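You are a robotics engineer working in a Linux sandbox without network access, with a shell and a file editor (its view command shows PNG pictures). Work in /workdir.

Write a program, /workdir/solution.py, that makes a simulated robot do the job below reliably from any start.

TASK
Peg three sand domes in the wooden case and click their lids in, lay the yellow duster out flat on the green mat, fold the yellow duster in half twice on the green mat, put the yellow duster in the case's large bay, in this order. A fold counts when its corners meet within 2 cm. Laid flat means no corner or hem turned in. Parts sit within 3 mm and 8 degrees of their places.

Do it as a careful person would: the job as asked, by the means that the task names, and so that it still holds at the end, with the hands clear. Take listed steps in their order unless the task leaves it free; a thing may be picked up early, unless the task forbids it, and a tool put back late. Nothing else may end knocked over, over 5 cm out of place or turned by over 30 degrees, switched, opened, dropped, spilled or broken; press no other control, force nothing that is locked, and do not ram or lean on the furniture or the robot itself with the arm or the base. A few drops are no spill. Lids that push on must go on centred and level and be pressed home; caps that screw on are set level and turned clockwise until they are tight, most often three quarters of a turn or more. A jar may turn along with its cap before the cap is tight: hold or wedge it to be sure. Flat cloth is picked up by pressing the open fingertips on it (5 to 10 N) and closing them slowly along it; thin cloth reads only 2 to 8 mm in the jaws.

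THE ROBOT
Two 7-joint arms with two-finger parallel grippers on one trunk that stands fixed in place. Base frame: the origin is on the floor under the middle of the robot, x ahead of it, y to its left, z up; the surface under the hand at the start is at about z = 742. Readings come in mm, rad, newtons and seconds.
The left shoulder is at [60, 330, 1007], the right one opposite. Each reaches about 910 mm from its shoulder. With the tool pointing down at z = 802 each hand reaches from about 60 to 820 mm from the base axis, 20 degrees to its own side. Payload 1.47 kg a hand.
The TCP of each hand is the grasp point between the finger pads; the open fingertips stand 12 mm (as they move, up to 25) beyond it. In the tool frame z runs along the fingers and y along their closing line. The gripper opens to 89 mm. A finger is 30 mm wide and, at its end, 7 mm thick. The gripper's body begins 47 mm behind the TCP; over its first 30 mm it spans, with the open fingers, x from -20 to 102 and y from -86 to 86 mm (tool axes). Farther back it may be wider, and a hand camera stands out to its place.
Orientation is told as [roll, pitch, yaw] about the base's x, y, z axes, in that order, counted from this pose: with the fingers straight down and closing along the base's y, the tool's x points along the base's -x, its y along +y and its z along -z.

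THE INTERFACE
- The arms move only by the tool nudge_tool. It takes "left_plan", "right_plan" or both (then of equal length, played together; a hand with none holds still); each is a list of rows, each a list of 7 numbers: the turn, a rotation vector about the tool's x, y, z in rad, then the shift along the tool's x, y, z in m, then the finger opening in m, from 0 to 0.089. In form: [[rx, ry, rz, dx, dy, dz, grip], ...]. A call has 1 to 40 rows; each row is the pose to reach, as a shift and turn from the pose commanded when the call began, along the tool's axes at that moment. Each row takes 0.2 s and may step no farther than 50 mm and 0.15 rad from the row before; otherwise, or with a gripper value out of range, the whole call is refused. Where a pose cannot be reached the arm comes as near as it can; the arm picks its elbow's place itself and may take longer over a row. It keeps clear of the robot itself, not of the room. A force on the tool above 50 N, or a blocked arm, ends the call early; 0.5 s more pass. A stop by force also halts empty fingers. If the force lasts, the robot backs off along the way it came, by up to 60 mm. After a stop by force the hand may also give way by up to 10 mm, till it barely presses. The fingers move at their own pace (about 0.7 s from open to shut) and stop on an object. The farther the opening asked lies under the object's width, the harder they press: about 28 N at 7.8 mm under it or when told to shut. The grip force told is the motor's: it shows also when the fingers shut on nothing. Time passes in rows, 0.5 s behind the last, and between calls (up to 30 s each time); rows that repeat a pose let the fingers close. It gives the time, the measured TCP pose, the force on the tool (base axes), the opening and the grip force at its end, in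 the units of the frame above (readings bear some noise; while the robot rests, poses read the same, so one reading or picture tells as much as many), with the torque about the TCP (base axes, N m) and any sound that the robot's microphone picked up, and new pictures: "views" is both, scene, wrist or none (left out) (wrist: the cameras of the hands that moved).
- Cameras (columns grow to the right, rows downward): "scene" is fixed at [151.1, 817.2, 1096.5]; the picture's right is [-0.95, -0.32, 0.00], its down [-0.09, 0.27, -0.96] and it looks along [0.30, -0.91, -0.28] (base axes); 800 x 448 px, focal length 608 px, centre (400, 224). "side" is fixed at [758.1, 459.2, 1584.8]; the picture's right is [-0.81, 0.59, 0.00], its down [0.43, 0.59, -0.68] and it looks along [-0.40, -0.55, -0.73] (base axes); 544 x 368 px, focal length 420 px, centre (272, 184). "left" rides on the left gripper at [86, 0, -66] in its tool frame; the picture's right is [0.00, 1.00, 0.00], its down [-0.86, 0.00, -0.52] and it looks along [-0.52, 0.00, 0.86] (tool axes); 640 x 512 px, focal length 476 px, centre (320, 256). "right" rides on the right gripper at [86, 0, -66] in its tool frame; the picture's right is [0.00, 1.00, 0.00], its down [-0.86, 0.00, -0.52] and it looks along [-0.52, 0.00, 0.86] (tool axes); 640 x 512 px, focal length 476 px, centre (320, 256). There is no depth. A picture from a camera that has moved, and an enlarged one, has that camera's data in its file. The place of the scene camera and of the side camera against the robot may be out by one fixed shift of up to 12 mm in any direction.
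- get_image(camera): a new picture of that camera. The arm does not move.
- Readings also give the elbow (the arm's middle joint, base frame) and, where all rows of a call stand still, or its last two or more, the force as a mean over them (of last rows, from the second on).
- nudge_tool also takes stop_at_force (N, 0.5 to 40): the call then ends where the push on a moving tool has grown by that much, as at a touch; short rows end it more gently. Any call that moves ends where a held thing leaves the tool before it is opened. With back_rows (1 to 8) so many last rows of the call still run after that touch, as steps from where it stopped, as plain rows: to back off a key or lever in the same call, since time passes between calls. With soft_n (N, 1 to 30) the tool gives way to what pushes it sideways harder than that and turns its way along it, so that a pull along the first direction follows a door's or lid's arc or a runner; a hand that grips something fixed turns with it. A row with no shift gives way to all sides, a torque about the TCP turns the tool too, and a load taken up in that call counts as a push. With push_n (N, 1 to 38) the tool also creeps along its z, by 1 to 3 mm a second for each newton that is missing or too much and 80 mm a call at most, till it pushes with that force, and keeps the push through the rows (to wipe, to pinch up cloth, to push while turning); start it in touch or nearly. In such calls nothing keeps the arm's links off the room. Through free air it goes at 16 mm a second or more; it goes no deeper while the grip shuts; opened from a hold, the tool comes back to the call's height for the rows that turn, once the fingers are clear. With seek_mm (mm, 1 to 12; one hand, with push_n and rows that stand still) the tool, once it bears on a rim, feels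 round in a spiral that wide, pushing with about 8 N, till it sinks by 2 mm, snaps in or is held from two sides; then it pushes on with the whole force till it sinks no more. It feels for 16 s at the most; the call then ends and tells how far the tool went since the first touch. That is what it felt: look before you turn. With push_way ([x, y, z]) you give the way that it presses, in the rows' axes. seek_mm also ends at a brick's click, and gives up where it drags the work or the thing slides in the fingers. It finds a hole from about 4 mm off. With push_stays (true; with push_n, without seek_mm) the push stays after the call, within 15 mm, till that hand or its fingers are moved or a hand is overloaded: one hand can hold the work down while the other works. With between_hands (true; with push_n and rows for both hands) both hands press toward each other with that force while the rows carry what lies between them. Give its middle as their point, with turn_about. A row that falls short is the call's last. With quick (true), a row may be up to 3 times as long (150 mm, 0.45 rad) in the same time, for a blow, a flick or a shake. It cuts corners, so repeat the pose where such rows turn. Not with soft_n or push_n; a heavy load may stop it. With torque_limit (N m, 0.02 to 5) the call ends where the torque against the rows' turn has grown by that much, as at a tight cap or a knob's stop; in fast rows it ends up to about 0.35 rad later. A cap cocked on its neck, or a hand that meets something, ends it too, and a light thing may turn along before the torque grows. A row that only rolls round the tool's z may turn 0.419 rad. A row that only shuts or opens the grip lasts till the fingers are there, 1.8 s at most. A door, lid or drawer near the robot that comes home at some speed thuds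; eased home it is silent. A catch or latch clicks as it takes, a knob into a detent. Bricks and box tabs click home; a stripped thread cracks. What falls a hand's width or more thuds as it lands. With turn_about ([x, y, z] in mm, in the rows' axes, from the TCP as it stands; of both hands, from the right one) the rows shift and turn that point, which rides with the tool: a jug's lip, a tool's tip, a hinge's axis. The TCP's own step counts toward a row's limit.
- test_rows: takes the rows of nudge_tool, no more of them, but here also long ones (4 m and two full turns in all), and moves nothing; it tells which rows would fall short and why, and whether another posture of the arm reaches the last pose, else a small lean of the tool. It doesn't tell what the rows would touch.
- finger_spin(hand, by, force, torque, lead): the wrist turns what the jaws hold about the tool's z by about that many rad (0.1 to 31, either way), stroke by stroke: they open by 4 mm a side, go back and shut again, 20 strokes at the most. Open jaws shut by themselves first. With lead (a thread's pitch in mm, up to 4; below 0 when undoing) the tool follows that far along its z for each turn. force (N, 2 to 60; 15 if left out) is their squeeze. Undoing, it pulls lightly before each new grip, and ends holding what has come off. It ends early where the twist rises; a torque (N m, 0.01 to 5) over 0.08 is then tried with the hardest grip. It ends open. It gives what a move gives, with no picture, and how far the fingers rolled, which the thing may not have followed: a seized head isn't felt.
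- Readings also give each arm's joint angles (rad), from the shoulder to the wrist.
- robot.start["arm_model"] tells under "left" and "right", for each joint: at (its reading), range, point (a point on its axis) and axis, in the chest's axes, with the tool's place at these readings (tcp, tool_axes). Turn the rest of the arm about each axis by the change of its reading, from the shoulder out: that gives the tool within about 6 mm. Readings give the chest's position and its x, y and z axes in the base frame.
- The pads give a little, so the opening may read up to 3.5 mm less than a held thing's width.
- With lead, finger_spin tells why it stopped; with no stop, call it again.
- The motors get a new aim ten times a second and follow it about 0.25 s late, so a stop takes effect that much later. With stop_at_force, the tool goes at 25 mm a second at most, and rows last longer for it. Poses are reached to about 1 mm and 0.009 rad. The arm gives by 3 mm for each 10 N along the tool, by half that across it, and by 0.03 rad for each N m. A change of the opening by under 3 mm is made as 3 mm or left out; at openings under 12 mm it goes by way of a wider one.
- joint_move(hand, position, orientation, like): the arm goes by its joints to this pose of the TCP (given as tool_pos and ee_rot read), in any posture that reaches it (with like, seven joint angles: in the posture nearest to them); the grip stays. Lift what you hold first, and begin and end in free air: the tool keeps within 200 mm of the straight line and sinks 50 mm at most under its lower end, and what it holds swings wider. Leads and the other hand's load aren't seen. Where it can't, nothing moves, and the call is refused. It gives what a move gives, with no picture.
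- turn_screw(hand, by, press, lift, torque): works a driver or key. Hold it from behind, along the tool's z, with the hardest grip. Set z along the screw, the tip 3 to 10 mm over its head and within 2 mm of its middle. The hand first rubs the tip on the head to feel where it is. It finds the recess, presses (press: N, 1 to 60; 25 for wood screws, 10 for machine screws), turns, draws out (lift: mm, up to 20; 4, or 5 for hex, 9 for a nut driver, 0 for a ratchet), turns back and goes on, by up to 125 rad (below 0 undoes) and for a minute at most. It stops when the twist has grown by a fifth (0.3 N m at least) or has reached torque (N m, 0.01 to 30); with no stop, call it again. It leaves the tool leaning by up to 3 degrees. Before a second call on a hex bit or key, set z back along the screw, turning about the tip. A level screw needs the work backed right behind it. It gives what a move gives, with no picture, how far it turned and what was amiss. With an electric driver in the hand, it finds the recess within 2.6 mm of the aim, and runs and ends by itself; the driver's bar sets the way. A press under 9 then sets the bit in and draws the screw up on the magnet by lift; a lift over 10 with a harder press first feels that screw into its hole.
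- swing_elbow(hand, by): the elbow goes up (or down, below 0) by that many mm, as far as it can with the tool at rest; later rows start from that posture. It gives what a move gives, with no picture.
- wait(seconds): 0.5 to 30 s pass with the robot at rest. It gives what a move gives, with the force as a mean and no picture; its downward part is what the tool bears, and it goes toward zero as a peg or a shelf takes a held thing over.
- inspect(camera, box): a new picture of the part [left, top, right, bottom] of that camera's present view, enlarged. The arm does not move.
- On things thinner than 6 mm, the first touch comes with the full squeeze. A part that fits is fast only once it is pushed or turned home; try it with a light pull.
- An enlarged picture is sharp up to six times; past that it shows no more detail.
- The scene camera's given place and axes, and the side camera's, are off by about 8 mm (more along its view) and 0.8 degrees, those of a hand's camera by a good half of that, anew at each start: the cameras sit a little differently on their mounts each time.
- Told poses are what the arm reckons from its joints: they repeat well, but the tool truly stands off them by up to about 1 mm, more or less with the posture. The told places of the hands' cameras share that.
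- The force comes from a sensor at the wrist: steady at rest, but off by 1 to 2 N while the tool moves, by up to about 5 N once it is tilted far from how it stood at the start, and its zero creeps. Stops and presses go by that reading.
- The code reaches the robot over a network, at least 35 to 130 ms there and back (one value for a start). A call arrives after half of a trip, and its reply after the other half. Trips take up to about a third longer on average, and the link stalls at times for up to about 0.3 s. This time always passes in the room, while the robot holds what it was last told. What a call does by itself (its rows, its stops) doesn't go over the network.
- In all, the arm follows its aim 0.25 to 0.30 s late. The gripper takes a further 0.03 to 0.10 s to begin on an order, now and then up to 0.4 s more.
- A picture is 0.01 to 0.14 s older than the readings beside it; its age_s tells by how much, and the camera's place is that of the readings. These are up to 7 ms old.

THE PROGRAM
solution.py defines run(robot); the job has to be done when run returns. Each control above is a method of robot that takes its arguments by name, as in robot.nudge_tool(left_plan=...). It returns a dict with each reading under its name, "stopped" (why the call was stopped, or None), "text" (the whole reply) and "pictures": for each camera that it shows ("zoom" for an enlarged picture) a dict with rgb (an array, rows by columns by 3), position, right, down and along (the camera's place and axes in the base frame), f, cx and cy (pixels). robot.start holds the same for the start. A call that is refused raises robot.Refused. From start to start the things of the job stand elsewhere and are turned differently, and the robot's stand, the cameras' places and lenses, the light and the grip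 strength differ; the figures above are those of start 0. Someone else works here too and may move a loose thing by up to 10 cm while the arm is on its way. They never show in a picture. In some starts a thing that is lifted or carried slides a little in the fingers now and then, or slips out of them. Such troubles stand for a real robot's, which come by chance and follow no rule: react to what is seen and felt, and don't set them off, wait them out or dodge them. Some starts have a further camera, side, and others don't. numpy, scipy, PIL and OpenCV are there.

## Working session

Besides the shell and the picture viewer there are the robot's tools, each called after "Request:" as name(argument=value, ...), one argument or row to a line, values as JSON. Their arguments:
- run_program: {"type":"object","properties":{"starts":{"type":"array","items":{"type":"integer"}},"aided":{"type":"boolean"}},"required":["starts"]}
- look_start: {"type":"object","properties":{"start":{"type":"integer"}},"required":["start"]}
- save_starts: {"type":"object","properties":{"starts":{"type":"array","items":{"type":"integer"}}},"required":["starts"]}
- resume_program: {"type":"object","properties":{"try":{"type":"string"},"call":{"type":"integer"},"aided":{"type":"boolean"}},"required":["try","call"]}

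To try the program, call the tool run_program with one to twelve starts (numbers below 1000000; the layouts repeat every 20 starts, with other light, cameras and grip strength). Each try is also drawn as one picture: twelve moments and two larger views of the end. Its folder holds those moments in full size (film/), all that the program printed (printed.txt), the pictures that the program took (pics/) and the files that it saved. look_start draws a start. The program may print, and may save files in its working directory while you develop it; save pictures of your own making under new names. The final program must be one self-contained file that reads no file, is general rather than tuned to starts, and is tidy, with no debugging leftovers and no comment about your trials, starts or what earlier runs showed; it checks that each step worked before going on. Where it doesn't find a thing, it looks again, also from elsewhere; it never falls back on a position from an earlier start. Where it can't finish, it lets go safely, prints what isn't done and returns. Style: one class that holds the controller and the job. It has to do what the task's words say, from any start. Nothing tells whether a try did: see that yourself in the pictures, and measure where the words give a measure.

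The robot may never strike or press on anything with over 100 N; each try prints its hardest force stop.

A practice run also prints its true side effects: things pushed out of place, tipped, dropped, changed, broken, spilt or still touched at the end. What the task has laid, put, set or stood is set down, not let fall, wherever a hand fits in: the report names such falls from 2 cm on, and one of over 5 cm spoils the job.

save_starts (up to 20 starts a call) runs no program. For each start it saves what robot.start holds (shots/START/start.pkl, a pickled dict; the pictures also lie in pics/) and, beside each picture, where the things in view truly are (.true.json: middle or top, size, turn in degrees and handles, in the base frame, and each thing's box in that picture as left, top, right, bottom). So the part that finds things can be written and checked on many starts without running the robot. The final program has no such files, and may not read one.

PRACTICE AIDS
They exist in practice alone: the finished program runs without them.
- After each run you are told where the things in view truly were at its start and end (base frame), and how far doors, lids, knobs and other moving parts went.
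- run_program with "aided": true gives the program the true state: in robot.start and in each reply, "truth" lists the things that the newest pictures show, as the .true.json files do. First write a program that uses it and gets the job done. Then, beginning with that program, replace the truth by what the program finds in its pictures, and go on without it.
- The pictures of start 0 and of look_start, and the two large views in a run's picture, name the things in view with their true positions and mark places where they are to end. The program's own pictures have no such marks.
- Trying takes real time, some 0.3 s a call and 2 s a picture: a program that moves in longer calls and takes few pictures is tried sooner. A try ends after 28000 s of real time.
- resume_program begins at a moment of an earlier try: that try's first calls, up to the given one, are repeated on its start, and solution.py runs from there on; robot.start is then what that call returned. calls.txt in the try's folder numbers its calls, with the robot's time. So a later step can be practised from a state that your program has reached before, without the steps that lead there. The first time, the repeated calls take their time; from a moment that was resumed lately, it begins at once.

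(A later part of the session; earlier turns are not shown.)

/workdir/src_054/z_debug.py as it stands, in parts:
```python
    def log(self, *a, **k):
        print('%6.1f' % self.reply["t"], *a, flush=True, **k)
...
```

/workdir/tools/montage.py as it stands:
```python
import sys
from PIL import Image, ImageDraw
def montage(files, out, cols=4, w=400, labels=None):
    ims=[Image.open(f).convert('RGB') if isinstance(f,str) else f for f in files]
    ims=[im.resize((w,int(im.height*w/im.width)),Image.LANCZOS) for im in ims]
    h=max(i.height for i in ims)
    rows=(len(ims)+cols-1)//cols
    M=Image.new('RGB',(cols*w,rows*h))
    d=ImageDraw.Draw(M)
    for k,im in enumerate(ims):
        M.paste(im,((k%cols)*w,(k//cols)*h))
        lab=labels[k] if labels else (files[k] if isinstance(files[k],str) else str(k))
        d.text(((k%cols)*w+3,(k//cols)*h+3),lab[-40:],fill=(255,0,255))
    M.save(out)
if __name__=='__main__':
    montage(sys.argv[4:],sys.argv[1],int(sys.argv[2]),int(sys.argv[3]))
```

```bash
cd /workdir; cat src/c_fit.py src/c_vision.py; for d in runs/054_start*; do echo $d $(grep -c " in \[" $d/log.txt) $(grep -E "pressed" $d/log.txt | awk '{printf "%s%s ", $3, ($NF=="snap"?"S":"")}') "|" $(grep -E "on handle" $d/log.txt | awk '{printf "%s ", $4}'); done
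```

```text
    # ------------------------------------------------------------------ fitting turned things to pictures

    @staticmethod
    def outline(solid, slant):
        """The edges of an upright solid that show from (sin slant, 0, cos slant): points and their tangents."""
        key = round(slant / 0.04)
        if key not in solid.outlines:
            eye = np.array([np.sin(key * 0.04), 0, np.cos(key * 0.04)])
            turn = np.linspace(0, 2 * np.pi, 181)
            out = np.outer(np.cos(turn), np.cross([0, 1, 0], eye)) + np.outer(np.sin(turn), [0, 1, 0])
            loops = [np.c_[r * heading(turn).T, np.full(len(turn), z)] for r, z in solid.rings]
            for part in solid.parts:
                r, z = part[np.argmax(np.c_[norm(out[:, :2]), out[:, 2]] @ part.T, 1)].T
                loops.append(np.c_[r[:, None] * unit(out[:, :2]), z])
            points, tangents = [], []
            for loop in loops:
                run = np.r_[0, np.cumsum(norm(np.diff(loop, axis=0)))]
                marks = np.linspace(0, run[-1], int(run[-1] / solid.step), endpoint=False)
                here, ahead, behind = (np.stack([np.interp(marks + d, run, c, period=run[-1]) for c in loop.T], 1)
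                                       for d in (0, 0.3, -0.3))
                fresh = np.all([norm(here[:, None] - p).min(1) > 0.55 * solid.step for p in points] + [marks >= 0], 0)
                points.append(here[fresh] if fresh.any() else here[:1])
                tangents.append((ahead - behind)[fresh] if fresh.any() else (ahead - behind)[:1])
            points, tangents = np.concatenate(points), unit(np.concatenate(tangents))
            ray = points[:, None] + np.linspace(0.3, 2.5 * solid.radius, 70)[:, None] * eye
            hidden = sum((norm(ray[..., :2]) < np.interp(ray[..., 2], p[:, 1], p[:, 0], 0, 0) - 0.1).any(1) for p in solid.parts)
            solid.outlines[key] = points[hidden == 0], tangents[hidden == 0]
        return solid.outlines[key]

    def edges_of(self, solid, pic, centre, axis):
        """A solid's edges as offsets from its middle, their pixels, and their normals in the picture."""
        eye = unit(pic['position'] - centre)
        side = unit(np.cross(axis, eye + 1e-5))
        frame = np.stack([np.cross(side, axis), side, axis])
        points, tangents = (v @ frame for v in self.outline(solid, np.arccos(np.clip(eye @ axis, -1, 1))))
        pixels = project(pic, centre + points)
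        return points, pixels, unit(project(pic, centre + points + 0.1 * tangents) - pixels) @ [[0, 1], [-1, 0]]

    def likely_poses(self, solid, pics, guess, reach, axes):
        """Tries the solid along all these axes and at every shift within reach; gives the best few (middle, axis)."""
        scores, sights = 0, []
        for pic in pics:
            cell = 0.4 * solid.step
            size, half = pic['f'] * cell / norm(guess - pic['position']), int(reach / cell)
            small = cv2.resize(np.sqrt(pic['rgb'].astype(np.float32)), None, None, 1 / size, 1 / size, cv2.INTER_AREA)
            dx, dy = (cv2.Sobel(small, -1, *d) / 8 for d in ((1, 0), (0, 1)))
            slopes = np.stack([norm(dx * np.cos(a) + dy * np.sin(a)) for a in np.arange(8) * np.pi / 8])
            sharp = np.maximum(slopes - 0.7 * np.roll(slopes, 4, 0), 0)
            pad = half + int(1.5 * solid.radius / cell) + 3
            marks = np.pad(sharp / (sharp + 0.35) - 0.3, ((0, 0), (pad, pad), (pad, pad)))
            windows = np.lib.stride_tricks.sliding_window_view(marks, (2 * half + 1,) * 2, (1, 2))
            best, pixels = [], []
            for axis in axes:
                _, uv, normals = self.edges_of(solid, pic, guess, axis)
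                u, v = np.clip(np.round((uv + 0.5) / size - 0.5).astype(int) + pad - half, 0, np.array(windows.shape[2:0:-1]) - 1).T
                votes = windows[np.round(bearing(normals) * 8 / np.pi).astype(int) % 8, v, u].sum(0)
                best.append(votes.max())
                pixels.append((np.array(np.unravel_index(votes.argmax(), votes.shape))[::-1] - half) * size)
            scores = scores + np.array(best)
            sights.append(unit(rays(pic, project(pic, guess) + np.array(pixels))))
        found = []
        for k in np.argsort(-scores):
            if len(found) < 5 and all(axes[k] @ axis < 0.96 for _, axis in found):
                across = [np.eye(3) - np.outer(s[k], s[k]) for s in sights]
                centre = np.linalg.solve(sum(across) + 1e-3 * np.eye(3), sum(a @ p['position'] for a, p in zip(across, pics)) + 1e-3 * guess)
                found.append((centre, axes[k]))
        return found

    def refine(self, solid, pics, centre, axis, give=5.0, tilt_give=0.3):
        """Draws a solid's pose onto the pictures' edges, from a pose that is right within give (mm) and tilt_give.
        Each camera may stand a little off its told place."""
        first, first_axis, slips = centre, axis, np.zeros((len(pics), 3))
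        for reach in solid.step * np.array([1.2, 1.0, 0.7, 0.5, 0.35, 0.25, 0.2, 0.2]):
            weights = 1 / np.r_[np.broadcast_to(give, 3), [tilt_give] * 3, [0.25] * slips.size]
            rows = [np.c_[np.diag(weights), weights * np.r_[first - centre, np.cross(axis, first_axis), -slips.ravel()]],
                    np.r_[0, 0, 0, 100 * axis, np.zeros(slips.size + 1)][None]]
            matches = []
            for k, pic in enumerate(pics):
                points, pixels, normals = self.edges_of(solid, pic, centre + slips[k], axis)
                scale = pic['f'] / ((centre - pic['position']) @ pic['along'])
                off, weight = self.nearest_edges(pic, pixels, normals, reach * scale, max(1.0, 0.07 * scale))
                across = normals[:, :1] * pic['right'] + normals[:, 1:] * pic['down']
                across = across - pic['along'] * (across * rays(pic, pixels)).sum(1, keepdims=True)
                rows.append(np.c_[across, np.cross(points, across), np.kron(np.eye(len(pics))[k], across), off / scale]
                            * np.sqrt(weight)[:, None] / (2 * reach))
                matches.append(weight)
            rows = np.concatenate(rows)
            move = np.linalg.lstsq(rows[:, :-1], rows[:, -1], rcond=None)[0]
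            centre, axis, slips = centre + move[:3], Rotation.from_rotvec(move[3:6]).apply(axis), slips + move[6:].reshape(-1, 3)
        return SimpleNamespace(solid=solid, centre=centre, axis=axis, tilt=np.arccos(np.clip(axis[2], -1, 1)), slips=slips,
                               match=min(m.mean() for m in matches), score=sum((m - 0.25).sum() for m in matches))

    @staticmethod
    def nearest_edges(pic, pixels, normals, reach, gap):
        """How far along its normal each pixel's nearest edge lies, and how much (0 to 1) that edge is to be trusted."""
        if 'soft' not in pic:
            pic['soft'] = cv2.GaussianBlur(np.sqrt(pic['rgb'].astype(np.float32)), (0, 0), 1.0)
        steps = np.linspace(-2, 2, 33) * reach
        ahead, behind = (cv2.remap(pic['soft'], (pixels[:, None] + normals[:, None] * (steps[:, None] + d)).astype(np.float32),
                                   None, cv2.INTER_LINEAR, borderMode=cv2.BORDER_REPLICATE) for d in (gap, -gap))
        jump = norm(ahead - behind)
        peak = (jump[:, 1:-1] >= np.maximum(jump[:, :-2], jump[:, 2:])) * jump[:, 1:-1]
        merit = peak ** 2 / (peak ** 2 + 0.6 ** 2) * np.exp(-(steps[1:-1] / reach) ** 2)
        return steps[1 + merit.argmax(1)], merit.max(1)

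    def fit(self, solid, pics, guess, reach, tilt=np.pi, about=UP):
        """The pose of a solid that lies within reach of guess and within tilt of an axis, and how well it matches."""
        poses = self.likely_poses(solid, pics, guess, reach, np.r_[[about], AXES[AXES @ about > np.cos(tilt)]])
        return max((self.refine(solid, pics, *pose) for pose in poses), key=lambda f: f.score)

    def fit_upright(self, solid, pics, guess, reach):
        """The place of a solid that is known to stand upright at the height of guess."""
        centre = self.likely_poses(solid, pics, guess, reach, UP[None])[0][0]
        centre = on_plane(pics[0], project(pics[0], centre), guess[2])
        return self.refine(solid, pics, centre, UP, (3, 3, 0.05), 0.005)
    # ------------------------------------------------------------------ pictures

    def picture(self, hand, box=None):
        """A picture of a hand's camera, or an enlarged part of it, with the camera's true place."""
        if box is None:
            reply = self.robot.get_image(camera=hand)
            self.truth = reply.get('truth', self.truth)  #dbg
            told = reply['pictures'][hand]
        else:
            told = self.robot.inspect(camera=hand, box=box)['pictures']['zoom']
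        pic = {k: np.array(told[k], float) for k in ('position', 'right', 'down', 'along', 'f')}
        pic.update(rgb=np.asarray(told['rgb']), cx=told['cx'] - 0.5, cy=told['cy'] - 0.5, hand=hand)
        if box is None:
            self.lenses[hand] = pic['f'], pic['cx'], pic['cy'], *pic['rgb'].shape[1::-1]
        pic = self.mounted(pic, self.mounts[hand])
        self.keep(pic, hand)  #dbg
        return pic

    def zoom(self, hand, aim, half):
        """An enlarged picture of all that lies within half of aim."""
        f, cx, cy, width, height = self.lenses[hand]
        x, y, z = (aim - self.read(hand, 'tool_pos')) @ self.tool_axes(hand) - CAMERA
        down, along = -x * np.cos(CAMERA_TILT) - z * np.sin(CAMERA_TILT), z * np.cos(CAMERA_TILT) - x * np.sin(CAMERA_TILT)
        size = np.minimum(np.array([1.25, 1]) * half * f / along, [width / 2, height / 2])
        middle = np.clip([cx + f * y / along, cy + f * down / along], size, [width, height] - size)
        return self.picture(hand, [int(v) for v in (*(middle - size), *(middle + size))])

    @staticmethod
    def mounted(pic, error):
        """The picture with its camera shifted (mm) and turned (mrad) along the camera's own axes."""
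        axes = np.stack([pic['right'], pic['down'], pic['along']], 1)
        right, down, along = (axes @ Rotation.from_rotvec(error[3:] / 1000).as_matrix()).T
        return dict(pic, position=pic['position'] + axes @ error[:3], right=right, down=down, along=along)

    @staticmethod
    def tints(pic, blur=1.0):
        """How much redder and bluer than the mat each pixel is, and its log brightness against the mat's."""
        log = np.log(cv2.GaussianBlur(pic['rgb'].astype(np.float32), (0, 0), blur) + 3)
        red, blue = log[..., 0] - log[..., 1], log[..., 2] - log[..., 1]
        lit = log[..., 1] > np.log(35)
        mat = lit & (red < np.percentile(red[lit], 4) + 0.12)
        return red - np.median(red[mat]), blue - np.median(blue[mat]), log[..., 1] - np.median(log[..., 1][mat])

    def duster_mask(self, pic):
        red, blue, _ = self.tints(pic)
        yellow = ((blue < -0.33) & (red > 0.25) & (red < 0.62 - 0.08 * blue)).astype(np.uint8)
        count, labels = cv2.connectedComponents(cv2.morphologyEx(yellow, cv2.MORPH_OPEN, np.ones((6, 6), np.uint8)))
        deep = np.bincount(labels[(blue < -0.65) & (labels > 0)], minlength=count)
        if deep.max() < 300:
            return None
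        mask = (labels == deep.argmax()).astype(np.uint8)
        rim = yellow | ((blue < -0.08) & (red > 0.42) & (red < 0.6))
        for _ in range(7):
            mask = cv2.dilate(mask, np.ones((3, 3), np.uint8)) & rim
        return cv2.morphologyEx(mask, cv2.MORPH_CLOSE, np.ones((3, 3), np.uint8))

    def duster_shape(self, pic, z=TABLE + 2):
        """The duster's outline seen from above, in steps of 2 mm anticlockwise, with its tips."""
        mask = self.duster_mask(pic)
        if mask is None:
            return None
        pixels = max(cv2.findContours(mask, cv2.RETR_EXTERNAL, cv2.CHAIN_APPROX_NONE)[0], key=cv2.contourArea)[:, 0]
        points = on_plane(pic, pixels, z)[:, :2]
        points = sum(np.roll(points, k, 0) for k in (-1, 0, 1)) / 3
        area = cv2.contourArea(points.astype(np.float32), True)
        ring = np.r_[points, points[:1]][::1 if area > 0 else -1]
        run = np.r_[0, np.cumsum(norm(np.diff(ring, axis=0)))]
        line = np.stack([np.interp(np.arange(0, run[-1] - 1, 2.0), run, ring[:, k]) for k in (0, 1)], 1)
        cut = ~self.in_view(pic, pixels)
        return SimpleNamespace(line=line, area=abs(area), centre=line.mean(0), tips=self.tips(line),
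                               cut=points[cut].mean(0) if cut.sum() > 3 else None, rucks=self.rucks(pic, mask, z))

    @staticmethod
    def rucks(pic, mask, z):
        """The places well within the duster's outline where its shading shows a ridge or the edge of a layer."""
        scale = pic['f'] * -pic['along'][2] / (pic['position'][2] - z)
        shade = cv2.GaussianBlur(np.log(pic['rgb'][..., :2].astype(np.float32).mean(2) + 3), (0, 0), 1.6 * scale)
        slope = np.hypot(cv2.Sobel(shade, -1, 1, 0), cv2.Sobel(shade, -1, 0, 1)) / 8 * scale
        steep = (slope > max(0.026, 6 * np.median(slope[mask > 0]))) & (cv2.distanceTransform(mask, cv2.DIST_L2, 5) > 17 * scale)
        return on_plane(pic, np.argwhere(steep & (steep.sum() > 20 * scale ** 2))[:, ::-1], z)[:, :2]

    @staticmethod
    def in_view(pic, pixels):
        """Which pixels of a hand camera lie clear of the picture's border and of the open fingers."""
        height, width = pic['rgb'].shape[:2]
        u, v = pixels[..., 0], pixels[..., 1]
        x, y = abs(u - pic['cx']) / pic['f'], (v - pic['cy']) / pic['f']
        return (u > 1) & (v > 1) & (u < width - 2) & (v < height - 2) & ~((y > 0.225) & (x > np.maximum(0.46 - 0.35 * (y - 0.225), 0.39)))

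    @staticmethod
    def tips(line):
        """The outline's sharp bends, each with its two straight edges and how well it passes for a real corner."""
        count = len(line)
        before, after = np.roll(line, 14, 0) - line, np.roll(line, -14, 0) - line
        angles = np.arctan2(cross(after, before), (before * after).sum(1)) % (2 * np.pi)
        least = np.min([np.roll(angles, k) for k in range(-8, 9)], 0)
        found = []
        for i in np.flatnonzero((angles < 2.4) & (angles <= least)):
            edges = []
            for way in (1, -1):
                points = line[(i + way * np.arange(3, min(170, count // 2))) % count]
                n = 8
                while n < len(points) and abs(cross(points[:n] - points[0], unit(points[n] - points[0]))).max() < 2.5 + 0.02 * n:
                    n += 1
                near = points[:max(8, min(n - 4, 35))]
                along = np.linalg.svd(near - near.mean(0))[2][0]
                edges.append(SimpleNamespace(through=near.mean(0), length=2.0 * n + 4, points=points,
                                             along=along * np.sign(along @ (near[-1] - near[0]))))
            a, b = edges
            angle = np.arctan2(cross(a.along, b.along), a.along @ b.along) % (2 * np.pi)
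            corner = line[i]
            if abs(angle - np.pi / 2) < 0.7:
                corner = a.through + a.along * cross(b.through - a.through, b.along) / cross(a.along, b.along)
            blunt = norm(line - corner).min()
            real = (np.exp(-((angle - np.pi / 2) / 0.22) ** 2 - (max(blunt - 3, 0) / 4) ** 2)
                    * min(1, min(a.length, b.length) / 60))
            found.append(SimpleNamespace(index=i, point=line[i], corner=corner, angle=angles[i], edges=edges, real=real,
                                         blunt=blunt, inward=unit(unit(before[i]) + unit(after[i]))))
        return found

    def square_of(self, shape):
        """The four-sided figure that the outline follows: its corners, and how far the outline leaves it."""
        corners = cv2.boxPoints(cv2.minAreaRect(shape.line.astype(np.float32))).astype(float)
        corners = corners[::1 if cross(corners[1] - corners[0], corners[2] - corners[1]) > 0 else -1]
        for _ in range(2):
            along = unit(np.roll(corners, -1, 0) - corners)
            inside = cross(along, shape.line[:, None] - corners)
            sides = []
            for k in range(4):
                points = shape.line[abs(inside).argmin(1) == k]
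                if len(points) < 20:
                    return None
                x = cv2.fitLine(points.astype(np.float32), cv2.DIST_HUBER, 0, 0.01, 0.01)[:, 0].astype(float)
                sides.append((x[2:], x[:2]))
            if any(abs(cross(sides[k - 1][1], sides[k][1])) < 0.5 for k in range(4)):
                return None
            corners = np.array([p + u * cross(q - p, v) / cross(u, v) for (p, u), (q, v) in zip(sides, np.roll(sides, 1, 0))])
        inside = cross(unit(np.roll(corners, -1, 0) - corners), shape.line[:, None] - corners)
        return SimpleNamespace(line=shape.line, rucks=shape.rucks, corners=corners, centre=corners.mean(0),
                               sides=norm(np.roll(corners, -1, 0) - corners),
                               wavy=abs(inside).min(1).max(), blunt=norm(shape.line[:, None] - corners).min(0),
                               skew=abs(norm(corners[0] - corners[2]) - norm(corners[1] - corners[3])))

runs/054_start140 6 -1.2S -1.0S -1.1S | 0.5 0.5 0.4
runs/054_start142 7 -0.6S 0.5 0.4 | 0.8 0.9 1.0
runs/054_start144 6 -0.7S -0.7S -0.7S | 0.8 0.8 0.7
runs/054_start146 68 1.6 0.3 2.1 -1.0S | 2.7 2.7 2.8 1.0
runs/054_start148 7 -1.7S -1.5S -1.4S | -0.2 0.1 0.2
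runs/054_start151 8 -0.9S -1.1S -1.1S | 0.8 0.8 0.7
runs/054_start153 6 -0.6S -0.6S -0.7S | 0.8 1.2 1.1
runs/054_start154 7 -0.8S -0.6S -0.6S | 0.9 0.9 0.7
runs/054_start155 6 -0.6S -0.4S -0.4S | 1.0 1.1 1.2
runs/054_start156 6 -0.7S -0.9S 0.4 | 0.7 0.5 0.9
runs/054_start158 4 |
runs/054_start159 6 -0.6S -0.7S -0.9S | 0.8 0.9 0.8
```

```bash
cd /workdir; grep -l "seek_mm" runs/*/solution.py | cut -d/ -f2 | cut -d_ -f1 | uniq | tr '\n' ' '; echo; grep -E "pressed|on handle| in \[" runs/054_start142/log.txt | cut -c1-150 | tail -9; cut -c1-150 runs/054_start146/log.txt | sed -n '/ 447.0 gripped/,/ 459.0 in/p'; for d in runs/054_start*; do grep CAL $d/log.txt | cut -c1-150; done; grep -h -E "^ *[0-9.]+ held .* lid" runs/054_start*/log.txt | awk '{print $3,$4,$5,$6,$(NF-2)}' | head -0
```

```text
018 019 
 214.7 in [-0.3  0.3 -1.9] l [282.5, 80.5, 810.0] o[-3.14, -0.02, 0.05] F[0.0, -0.1, 0.7] w14.3 ff23.9
 225.4 on handle 0.8 l [279.1, 81.9, 816.5] o[-3.99, -0.0, -0.0] F[-0.2, 0.5, 0.9] w0.0 ff22.4
 227.6 pressed -0.6 l [279.3, 81.8, 815.1] o[-3.99, 0.0, -0.0] F[0.1, 0.2, 8.7] w0.0 ff22.2 heard: snap
 369.4 in [-0.   0.1 -2.1] l [278.7, 148.8, 809.8] o[-3.13, 0.01, -0.0] F[0.2, 0.0, 0.5] w14.3 ff23.4
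 381.2 on handle 0.9 l [279.6, 148.1, 816.6] o[-3.83, 0.0, -0.0] F[-0.2, 0.8, 0.9] w0.0 ff22.1 heard: snap
 383.3 pressed 0.5 l [279.8, 147.7, 816.2] o[-3.83, 0.0, -0.0] F[-0.6, 1.9, 10.6] w0.0 ff21.5
 456.7 in [ 0.  -0.3 -2.3] l [278.6, 216.3, 809.8] o[-3.14, 0.01, -0.0] F[0.2, 0.1, 0.8] w13.9 ff25.4
 468.5 on handle 1.0 l [279.2, 216.1, 816.7] o[-3.62, -0.0, -0.0] F[0.0, 0.6, 0.0] w0.0 ff22.6 heard: snap
 470.6 pressed 0.4 l [279.8, 215.7, 816.1] o[-3.62, 0.0, -0.0] F[-2.1, 0.7, 10.0] w0.0 ff22.0
 447.0 gripped [-0.   0.1  0.1] l [372.7, 313.3, 770.0] o[-3.24, -0.0, -0.0] F[-0.1, -0.2, 0.1] w14.0 ff19.8
 452.8 held [-0.1  0.  -0.2] lid [ 3.270e+02 -4.000e-01  8.156e+02] tilt 2.6 az 1.94 match 0.27 score 4 
 452.8 slid lid [3.261e+02 8.000e-01 8.161e+02] tilt 0.8 az 1.43 match 0.65 score 65 
 452.8 target [-0.5  0.9  0. ] dome [3.267e+02 4.000e-01 7.660e+02] tilt 0.2 az 1.87 match 0.69 score 86 
 454.3   line [-0.52  0.14 10.76]
 455.4   line [ 0.28 -0.46  7.66]
 456.4   line [-0.52  0.34  4.26]
 457.5   line [ 0.48 -0.36  3.36]
 459.0 in [ 0.3  0.  -1.4] l [327.9, -1.0, 809.9] o[-3.14, 0.0, 0.01] F[1.0, 0.2, 2.1] w14.0 ff19.7
  26.4 CAL [0.1, 1.7, 7.4, -4.2, -3.2, -9.5, 0.7, 3.2, -6.1, 7.2, -6.5, 5.1, -0.2, 5.6, 4.1] [0.41 0.56 0.35 0.76 0.59 0.43 0.94 0.5 ]
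  27.1 CAL [-1.1, -1.1, 11.4, -3.5, -4.1, 1.8, -3.0, 1.4, -8.1, 6.2, 1.1, 2.2, 1.2, 1.6, 1.4] [0.34 0.38 0.35 0.34 0.32 0.36 0.31 0.33]
  19.5 CAL [-0.0, 2.1, 0.7, 10.1, 6.9, 1.9, -2.2, 3.2, 6.7, 1.9, 5.1, -8.8, -4.4, -4.2, 0.6] [0.31 0.31 0.33 0.32 0.32 0.32 0.34 0.38]
  30.3 CAL [-5.4, -0.2, 3.0, 0.8, 7.1, 1.0, 2.6, -1.2, 3.2, 3.8, -3.6, 1.7, -0.2, -1.1, -1.8] [0.42 0.33 1.43 0.33 0.5  0.33 0.52 0.32]
  23.1 CAL [-1.8, 0.1, -1.0, 6.0, -7.8, -4.0, -0.9, -1.7, -3.9, 4.7, 2.1, -9.3, 7.7, -2.6, 3.5] [0.39 0.4  0.73 0.38 0.47 0.39 0.52 0.42]
  22.4 CAL [-0.7, 3.9, 7.2, 6.6, -14.7, 5.2, -4.3, 6.1, -4.3, -0.1, -1.2, 6.5, 7.7, -1.2, -0.7] [0.39 0.46 0.43 0.39 0.4  0.4  0.36 0.33]
  19.0 CAL [-1.8, 0.1, -0.3, -4.2, -2.5, -4.4, 2.2, 0.5, 0.0, -1.7, 8.9, 1.5, 3.1, 3.6, -1.2] [0.43 0.36 0.49 0.37 0.38 0.37 0.32 0.36]
  23.6 CAL [-1.9, 2.4, 1.0, -6.9, 1.3, 0.2, -1.7, 1.5, -2.4, -0.3, -3.3, 3.3, 0.6, 6.6, 1.2] [0.33 0.34 0.38 0.37 0.37 0.37 0.34 0.38]
  22.3 CAL [-3.0, 1.5, 13.0, 3.2, 2.3, 3.6, -1.1, 5.0, 4.0, 1.9, 1.4, 1.3, -3.6, 0.9, -1.2] [0.33 0.4  0.37 0.36 0.3  0.38 0.32 0.31]
  23.1 CAL [3.7, -0.4, 8.2, -11.7, -0.5, -0.7, 4.1, -2.3, -2.2, -4.4, -7.5, 4.9, -5.7, 8.0, -0.4] [0.33 0.31 0.35 0.3  0.4  0.29 0.34 0.3 ]
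  21.8 CAL [-1.5, 4.2, 0.4, -3.9, 5.7, 3.1, 0.4, -0.2, 5.5, 2.7, 10.8, 8.0, -2.4, 6.0, -0.4] [0.33 0.45 0.47 0.63 0.44 0.45 0.46 0.35]
  26.3 CAL [-0.3, 1.8, -3.7, 4.0, -7.0, 10.2, -4.7, 2.7, 1.5, -0.8, 11.5, 10.4, 6.2, -2.5, -8.6] [0.3  0.31 0.32 0.31 0.31 0.32 0.28 0.27]
```

```bash
cd /workdir; ls runs/054_start146/pics | head -24; grep -n "seek" runs/019_start*/solution.py | head -5; grep -h -i -E "seek|felt|sank|spiral" runs/019_start*/log.txt | cut -c1-260 | head -20; ls tools
```

```text
000_left.json
000_left.png
000_right.json
000_right.png
000_scene.json
000_scene.png
000_side.json
000_side.png
005_left.json
005_left.png
006_right.json
006_right.png
014_left.json
014_left.png
015_right.json
015_right.png
021_left.json
021_left.png
022_right.json
022_right.png
025_left.json
025_left.png
026_right.json
026_right.png
runs/019_start0/solution.py:1043:                self.nudge({'left': still}, dict(push_n=9, seek_mm=3))
runs/019_start11/solution.py:1043:                self.nudge({'left': still}, dict(push_n=9, seek_mm=3))
runs/019_start13/solution.py:1043:                self.nudge({'left': still}, dict(push_n=9, seek_mm=3))
runs/019_start16/solution.py:1043:                self.nudge({'left': still}, dict(push_n=9, seek_mm=3))
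runs/019_start17/solution.py:1043:                self.nudge({'left': still}, dict(push_n=9, seek_mm=3))
 217.0 STOPPED stopped in row 3 (left hand): it sank and bears again, or is held from two sides; the commanded pose is now the measured one ['the left tool went since the first touch: [2.6, 8.0, -2.3]']
build.sh
cal.py
coarse.py
corner.py
crease.py
cropm.py
dims.py
dims2.py
e3.py
e47.py
e47b.py
e47c.py
e48.py
e49.py
e50.py
e51.py
e52.py
e53.py
e54.py
ed.py
f1.py
f1b.py
fits.py
foldgeo.py
grasps.py
grid.py
kin.py
mock.py
mock2.py
mockall.py
mockflat.py
mockflip.py
mockfold.py
mockstroke.py
montage.py
nf.py
pics.py
pinches.py
pr.sh
prof.py
relay.py
rounds.py
rs.sh
seq.py
spots.py
state.py
sum.py
tr.py
util.py
```

```bash
cd /workdir; cat tools/cal.py | head -50; cat tools/util.py | head -40; P=runs/054_start146/pics; python3 tools/montage.py tmp/a.png 4 400 $P/005_left.png $P/014_left.png $P/021_left.png $P/025_left.png $P/006_right.png $P/015_right.png $P/022_right.png $P/026_right.png
```

```text
import sys,glob,json,time; sys.path[:0]=['/workdir','/workdir/tools']
from solution import *; from util import load
GRID=50.0
def mounted(pic, error):
    axes = np.stack([pic['right'], pic['down'], pic['along']], 1)
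    turned = axes @ Rotation.from_rotvec(error[3:] / 1000).as_matrix()
    return dict(pic, position=pic['position'] + axes @ error[:3], right=turned[:, 0], down=turned[:, 1], along=turned[:, 2])
def mat_mask(pic):
    red, blue, light = Job.tints(pic, 2.0)
    return ((abs(red) < 0.15) & (abs(blue) < 0.15) & (light > -0.8)).astype(np.uint8)
def grid_pixels(pic):
    grey = np.log(pic['rgb'].astype(np.float32).mean(2) + 3)
    mat = cv2.erode(mat_mask(pic), np.ones((11, 11), np.uint8)) > 0
    smooth = cv2.GaussianBlur(grey, (0, 0), 1.5)
    xx, yy, xy = (cv2.Sobel(smooth, -1, *d) for d in ((2, 0), (0, 2), (1, 1)))
    ridge = np.hypot((xx - yy) / 2, xy) - (xx + yy) / 2
    v, u = np.nonzero(mat & (ridge > np.percentile(ridge[mat], 96)))
    k = np.linspace(0, len(u) - 1, 1500).astype(int)
    return np.c_[u[k], v[k]] + OFF
OFF=0.5
def calibrate(views):
    pixels=[grid_pixels(p) for _,p in views]
    flat=lambda x:[on_plane(mounted(p,x[:6] if h=='left' else x[6:12]),uv,TABLE)[:,:2] for (h,p),uv in zip(views,pixels)]
    first=flat(np.zeros(12))[0]
    wave=lambda a:np.exp(2j*np.pi/GRID*first@np.stack([heading(a),perp(heading(a))],1)).mean(0)
    a=max(np.arange(-0.8,0.8,0.01),key=lambda a:abs(wave(a)).sum())
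    mid=first.mean(0)
    x=np.r_[np.zeros(12),a*1000,0,0]
    def local(p,x): return (p-mid)@np.stack([heading(x[12]/1000),perp(heading(x[12]/1000))],1)-x[13:15]
    x[13:]=np.angle(np.exp(2j*np.pi/GRID*local(first,x)).mean(0))*GRID/2/np.pi
    def off(x): return [wrap(local(p,x),GRID) for p in flat(x)]
    for gate in (14,8,4,2.5,2):
        o=np.concatenate(off(x)); k=abs(o).argmin(1); n=np.arange(len(o)); use=(abs(o[n,k])<gate)&(abs(o[n,1-k])>gate)
        res=lambda x:np.r_[np.concatenate(off(x))[n,k][use]/2,x[:12]/np.tile([3,3,3,5,5,5],2)]
        x=least_squares(res,x,loss='soft_l1',max_nfev=5).x
    return x,[ (round(float((abs(o).min(1)<1.5).mean()),2), round(float(np.median(abs(o).min(1))),2)) for o in off(x)]
if __name__=='__main__':
  np.set_printoptions(precision=1,suppress=True,linewidth=200)
  for d in sorted(glob.glob('/workdir/runs/017_*')):
    views=[(f[:-4].split('_')[-1],load(f)) for f in sorted(glob.glob(d+'/p*_[AB]_*.png'))]
    t=time.time(); x,q=calibrate(views); print(d[-7:],x,q,round(time.time()-t,1))
    allv=views+[('left',load(f)) for f in sorted(glob.glob(d+'/p*_left.png'))[2:]]
    y,q=calibrate(allv); print('   all ',y,np.array(q)[:,1])
    json.dump({'two':x.tolist(),'all':y.tolist()},open(d+'/cal.json','w'))
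import json, numpy as np, cv2
from PIL import Image
def load(path):
    path=path[:-4] if path.endswith('.png') else path
    d=json.load(open(path+'.json'))
    for k in ('position','right','down','along'): d[k]=np.array(d[k],float)
    d['rgb']=np.array(Image.open(path+'.png').convert('RGB'))
    return d
```

View /workdir/tmp/a.png

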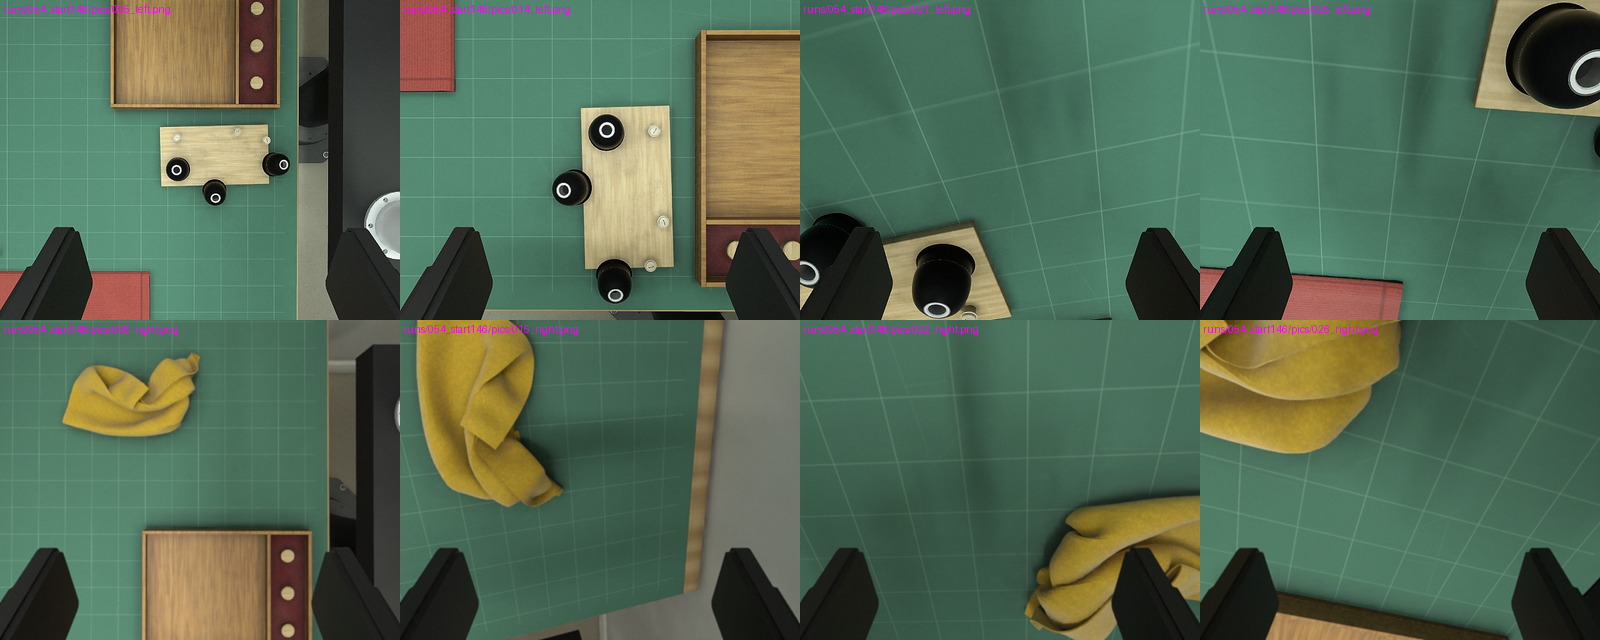

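```bash
cd /workdir; cat > tools/ins.py <<'E'
import re,sys,glob,numpy as np
num=lambda s:np.array([float(v) for v in re.findall(r'-?\d+\.?\d*(?:e[+-]\d+)?',s)])
for d in sys.argv[1:]:
    tgt=slid=last=None
    for l in open(d+'/log.txt'):
        m=re.findall(r'\[([^\]]*)\]',l)
        w=l.split()
        if len(w)<2: continue
        if w[1]=='gripped': print(d[-3:],'gripped',m[0],w[-2])
        if w[1]=='target': tgt=num(m[1]); kind=l.split(']')[1].split()[0]
        if w[1]=='line': last=num(m[0])
        if w[1]=='in' and w[2][0]=='[':
            o=num(m[0]); p=num(m[1])
            print('  ',w[0],kind,'tool-target',np.round(p[:2]-tgt[:2],1),'aim',np.round(p[:2]-o[:2]-tgt[:2],1),'z',p[2],o[2],'line',last[:2])
E
python3 tools/ins.py runs/054_start146 | cut -c1-120 | head -90
```

```text
146 gripped  0.3 -0.3  0.3 w40.9
   69.9 peg tool-target [ 1.1 -1.4] aim [ 1.1 -1.7] z 779.8 -6.1 line [0.09 0.46]
146 gripped 0.  0.2 0.3 w40.3
   114.2 peg tool-target [-2.5 -1.3] aim [-2.6 -2. ] z 780.6 -5.9 line [-0.01 -0.33]
146 gripped 0.1 0.9 0.1 w41.2
   156.7 peg tool-target [ 1.1 -1.2] aim [ 0.8 -1.5] z 787.0 0.0 line [ 0.59 -0.05]
   166.0 peg tool-target [ 0.9 -1. ] aim [ 0.6 -1.4] z 787.8 0.8 line [ 0.16 -0.28]
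   175.1 peg tool-target [ 0.2 -2.3] aim [ 0.3 -2.1] z 789.1 2.2 line [-0.2  -0.03]
   185.0 peg tool-target [ 0.8 -1. ] aim [ 1.  -1.5] z 781.6 -5.3 line [ 0.05 -0.26]
146 gripped  0.3 -0.9  0.1 w14.4
   226.9 dome tool-target [ 1.6 -0.9] aim [ 1.6 -1.7] z 809.8 -1.4 line [0.3  0.05]
146 gripped  0.8  0.7 -0.3 w14.4
   297.1 dome tool-target [ 0.6 -1.6] aim [ 0.3 -1.7] z 810.8 0.3 line [-0.16 -0.27]
   305.9 dome tool-target [ 1.2 -1.4] aim [ 0.3 -1.4] z 810.0 -0.4 line [ 0.17 -0.05]
   314.7 dome tool-target [ 0.7 -1.9] aim [ 0.  -1.9] z 810.7 0.4 line [-0.1  -0.28]
   323.3 dome tool-target [ 1.2 -1.9] aim [ 0.7 -1.7] z 811.4 1.1 line [ 0.18 -0.15]
   332.2 dome tool-target [ 1.  -1.2] aim [ 0.1 -1.2] z 810.2 -0.1 line [-0.36  0.04]
146 gripped -0.2 -0.2 -0.1 w14.0
   377.4 dome tool-target [ 0.8 -1.3] aim [ 0.1 -1.5] z 809.9 -0.2 line [ 0.61 -0.12]
   386.3 dome tool-target [ 0.8 -0.8] aim [ 0.3 -1.5] z 809.9 -0.1 line [-0.28 -0.29]
   394.9 dome tool-target [-0.4 -2. ] aim [-0.2 -1.9] z 811.5 1.5 line [-0.54  0.2 ]
   403.6 dome tool-target [ 0.4 -1.5] aim [ 0.3 -1.3] z 810.5 0.4 line [ 0.08 -0.3 ]
   412.5 dome tool-target [ 0.4 -0.7] aim [-0.3 -0.8] z 809.9 -0.2 line [0.44 0.8 ]
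146 gripped -0.   0.1  0.1 w14.0
   459.0 dome tool-target [ 1.2 -1.4] aim [ 0.9 -1.4] z 809.9 -1.4 line [ 0.48 -0.36]
146 gripped -0.1 -0.2  0.1 w14.4
   505.8 dome tool-target [ 0.  -2.3] aim [ 0.  -1.7] z 812.5 1.1 line [-0.27 -0.07]
   514.8 dome tool-target [ 0.2 -1.2] aim [ 0.  -1.9] z 810.1 -1.0 line [-0.02 -0.17]
   523.3 dome tool-target [-0.6 -3.1] aim [-0.3 -2.5] z 812.3 1.3 line [0.16 0.09]
   532.1 dome tool-target [ 1.  -1.8] aim [ 0.8 -1.9] z 809.9 -0.9 line [0.13 0.35]
   540.5 dome tool-target [ 0.  -1.9] aim [-0.1 -1.5] z 812.3 1.3 line [ 0.06 -0.28]
146 gripped -0.2 -0.4 -0.  w14.4
   583.7 dome tool-target [ 1.2 -1.3] aim [ 0.8 -1.4] z 809.8 -1.1 line [0.84 0.12]
   592.6 dome tool-target [ 1.1 -1.3] aim [ 0.7 -1.6] z 810.0 -0.8 line [ 0.39 -0.47]
   601.1 dome tool-target [ 0.5 -2.1] aim [ 0.3 -2. ] z 812.3 1.3 line [-0.15  0.18]
   609.9 dome tool-target [ 1.4 -1.5] aim [ 1.2 -1.8] z 809.8 -1.1 line [-0.04 -0.19]
   618.6 dome tool-target [ 1.2 -1.5] aim [ 0.3 -1.3] z 809.9 -1.1 line [0.18 0.68]
146 gripped -0.3  0.  -0.1 w14.4
   663.0 dome tool-target [ 0.8 -1.6] aim [ 0.3 -2. ] z 809.9 -0.9 line [0.9  0.16]
   672.0 dome tool-target [ 1.  -1.5] aim [ 0.4 -1.9] z 809.9 -0.9 line [ 0.29 -0.38]
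   680.4 dome tool-target [-0.3 -1.9] aim [ 0.1 -2.4] z 812.0 1.2 line [0.24 0.25]
   689.2 dome tool-target [ 1.4 -1.4] aim [ 1.  -1.6] z 810.0 -0.6 line [-0.06 -0.74]
   697.9 dome tool-target [ 0.8 -2.3] aim [ 0.4 -1.3] z 812.1 1.7 line [0.55 0.54]
146 gripped -0.4 -0.3 -0.2 w14.4
   741.5 dome tool-target [ 0.9 -1.2] aim [ 0.3 -1.6] z 809.8 -1.1 line [-0.18  0.02]
   750.1 dome tool-target [ 0.8 -1.7] aim [ 0.2 -1.6] z 811.4 0.5 line [-0.25 -0.14]
   758.6 dome tool-target [-0.2 -2. ] aim [-0.2 -1.7] z 812.3 1.3 line [-0.21 -0.25]
   767.4 dome tool-target [ 1.2 -1.6] aim [ 0.6 -1.5] z 811.8 0.8 line [0.16 0.  ]
   776.1 dome tool-target [-0.1 -0.9] aim [-0.2 -1.1] z 810.6 -0.2 line [ 0.18 -0.43]
146 gripped  0.1  0.3 -0.4 w14.4
   821.1 dome tool-target [ 1.2 -1.9] aim [ 0.6 -1.8] z 810.0 0.1 line [-0.21  0.19]
   830.0 dome tool-target [ 0.8 -1.8] aim [ 0.3 -1.8] z 809.8 -0.2 line [ 0.35 -0.21]
   838.6 dome tool-target [ 0.4 -2.8] aim [ 0.1 -2.3] z 811.4 1.2 line [ 0.46 -0.46]
   847.4 dome tool-target [ 1.6 -1.7] aim [ 0.9 -1.8] z 810.0 -0.2 line [0.06 0.22]
   856.1 dome tool-target [ 1.  -1.2] aim [ 0.5 -1.3] z 810.0 0.1 line [-0.01  0.63]
146 gripped  0.5  0.7 -0.3 w14.4
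   900.2 dome tool-target [ 1.  -2.2] aim [ 0.7 -1.9] z 812.2 1.7 line [ 0.17 -0.12]
   909.1 dome tool-target [ 1.4 -1.6] aim [ 0.9 -1.7] z 810.1 -0.6 line [ 0.23 -0.12]
   917.5 dome tool-target [ 0.9 -2.5] aim [ 0.8 -2.2] z 812.0 1.5 line [ 0.03 -0.22]
   926.0 dome tool-target [ 1.5 -1.6] aim [ 1.4 -1.9] z 811.8 1.2 line [0.27 0.23]
   934.7 dome tool-target [ 1.1 -1.3] aim [ 0.6 -1.2] z 810.8 0.1 line [-0.26 -0.14]
146 gripped -0.1 -0.4 -0.3 w14.4
   978.9 dome tool-target [ 1. -2.] aim [ 0.4 -2. ] z 810.7 0.5 line [-0.04  0.02]
   987.5 dome tool-target [ 0.8 -2.4] aim [ 0.6 -1.8] z 811.2 0.9 line [0.2  0.23]
   996.2 dome tool-target [ 1.1 -2. ] aim [ 0.2 -2.2] z 810.9 0.4 line [-0.27 -0.49]
   1005.1 dome tool-target [ 1.3 -1.2] aim [ 1.1 -1.7] z 809.8 -0.7 line [ 0.38 -0.47]
   1014.0 dome tool-target [ 1.2 -1.5] aim [ 0.5 -1.3] z 809.7 -0.7 line [-0.01 -0.43]
146 gripped -0.2  0.1 -0.4 w14.4
   1058.7 dome tool-target [ 1.7 -1.4] aim [ 0.9 -1.5] z 809.9 -0.5 line [-0.21  0.06]
   1067.5 dome tool-target [ 1.4 -1.3] aim [ 1.1 -1.7] z 809.8 -0.2 line [-0.42 -0.32]
   1075.9 dome tool-target [ 1.8 -2.1] aim [ 1.3 -2. ] z 812.1 1.6 line [ 0.11 -0.31]
   1084.5 dome tool-target [ 1.1 -1.7] aim [ 1.2 -1.6] z 811.6 1.0 line [-0.55 -0.41]
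   1093.2 dome tool-target [ 1. -1.] aim [ 0.4 -1. ] z 810.9 0.2 line [0.04 0.14]
146 gripped  0.1  0.1 -0.4 w14.0
   1138.5 dome tool-target [ 1.4 -1.2] aim [ 0.8 -1.6] z 809.7 -0.3 line [ 0.28 -0.24]
   1147.2 dome tool-target [ 1.  -1.8] aim [ 0.6 -1.4] z 810.2 0.0 line [ 0.04 -0.24]
   1155.7 dome tool-target [ 0.3 -2.2] aim [ 0.5 -1.9] z 811.6 1.3 line [-0.3  -0.27]
   1164.4 dome tool-target [ 1.5 -1.5] aim [ 1.4 -1.5] z 810.2 0.3 line [-0.55  0.2 ]
   1172.8 dome tool-target [ 0.2 -0.7] aim [ 0.5 -1. ] z 811.5 1.6 line [-0.32  0.18]
146 gripped -0.1 -0.2 -0.3 w14.4
   1218.1 dome tool-target [ 0.6 -1.5] aim [ 0.2 -1.6] z 811.3 0.6 line [0.2  0.09]
   1227.1 dome tool-target [ 0.7 -1.5] aim [ 0.3 -1.6] z 809.9 -0.7 line [0.87 0.26]
   1235.8 dome tool-target [ 0.  -2.4] aim [ 0.1 -1.9] z 812.3 1.7 line [-0.13 -0.56]
   1244.5 dome tool-target [ 1.8 -1.3] aim [ 1.2 -1.5] z 809.8 -0.4 line [0.25 0.21]
   1253.4 dome tool-target [ 0.6 -1.1] aim [-0.  -1.1] z 809.9 -0.6 line [0.28 0.55]
```

```bash
cd /workdir; grep -nE " (22[0-9]|23[0-9]|25[0-9]|26[0-3])\.[0-9]" runs/054_start146/calls.txt | cut -c1-110 | head -70 | grep -E "inspect|get_image"; ls runs/054_start146/pics | grep zoom.png | tr '\n' ' ' | cut -c1-900; for d in runs/0[2-5]*; do grep -H -E "on handle [2-9]" $d/log.txt 2>/dev/null | cut -c1-70; done; cat runs/0[2-5]*/log.txt | grep -c "on handle"
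```

```text
153:153 220.7 s inspect
154:154 220.9 s inspect
164:164 232.6 s inspect
178:178 252.1 s inspect
185:185 262.9 s inspect
034_zoom.png 036_zoom.png 047_zoom.png 048_zoom.png 061_zoom.png 065_zoom.png 071_zoom.png 073_zoom.png 083_zoom.png 084_zoom.png 098_zoom.png 1002_zoom.png 1003_zoom.png 100_zoom.png 1023_zoom.png 1025_zoom.png 1033_zoom.png 1034_zoom.png 1042_zoom.png 1043_zoom.png 1051_zoom.png 1052_zoom.png 1060_zoom.png 1061_zoom.png 106_zoom.png 1070_zoom.png 1071_zoom.png 109_zoom.png 118_zoom.png 119_zoom.png 128_zoom.png 129_zoom.png 138_zoom.png 139_zoom.png 148_zoom.png 149_zoom.png 162_zoom.png 164_zoom.png 170_zoom.png 172_zoom.png 181_zoom.png 182_zoom.png 193_zoom.png 201_zoom.png 209_zoom.png 216_zoom.png 223_zoom.png 225_zoom.png 234_zoom.png 235_zoom.png 237_zoom.png 238_zoom.png 247_zoom.png 248_zoom.png 256_zoom.png 257_zoom.png 266_zoom.png 267_zoom.png 275_zoom.png 276_zoom.png 296_zoom.png 298_zoom.png 307_zoom.png 308_zoom.png 310_zoom.png 311_zoom.png 319_zoom.png 320_zoom.png 32
runs/054_start146/log.txt: 237.1 on handle 2.7 l [326.4, -68.3, 818.4]
runs/054_start146/log.txt: 246.6 on handle 2.7 l [326.8, -68.3, 818.4]
runs/054_start146/log.txt: 256.6 on handle 2.8 l [330.1, -66.6, 818.5]
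43
```

```bash
cd /workdir; P=runs/054_start146/pics; python3 tools/montage.py tmp/a.png 4 400 $P/181_zoom.png $P/182_zoom.png $P/193_zoom.png $P/209_zoom.png $P/216_zoom.png $P/234_zoom.png $P/235_zoom.png $P/1071_zoom.png; for d in runs/0[1-3]*; do grep -c "on handle\|pressed" $d/log.txt 2>/dev/null; done | paste -sd+ | bc
```

```text
bash: bc: command not found
```

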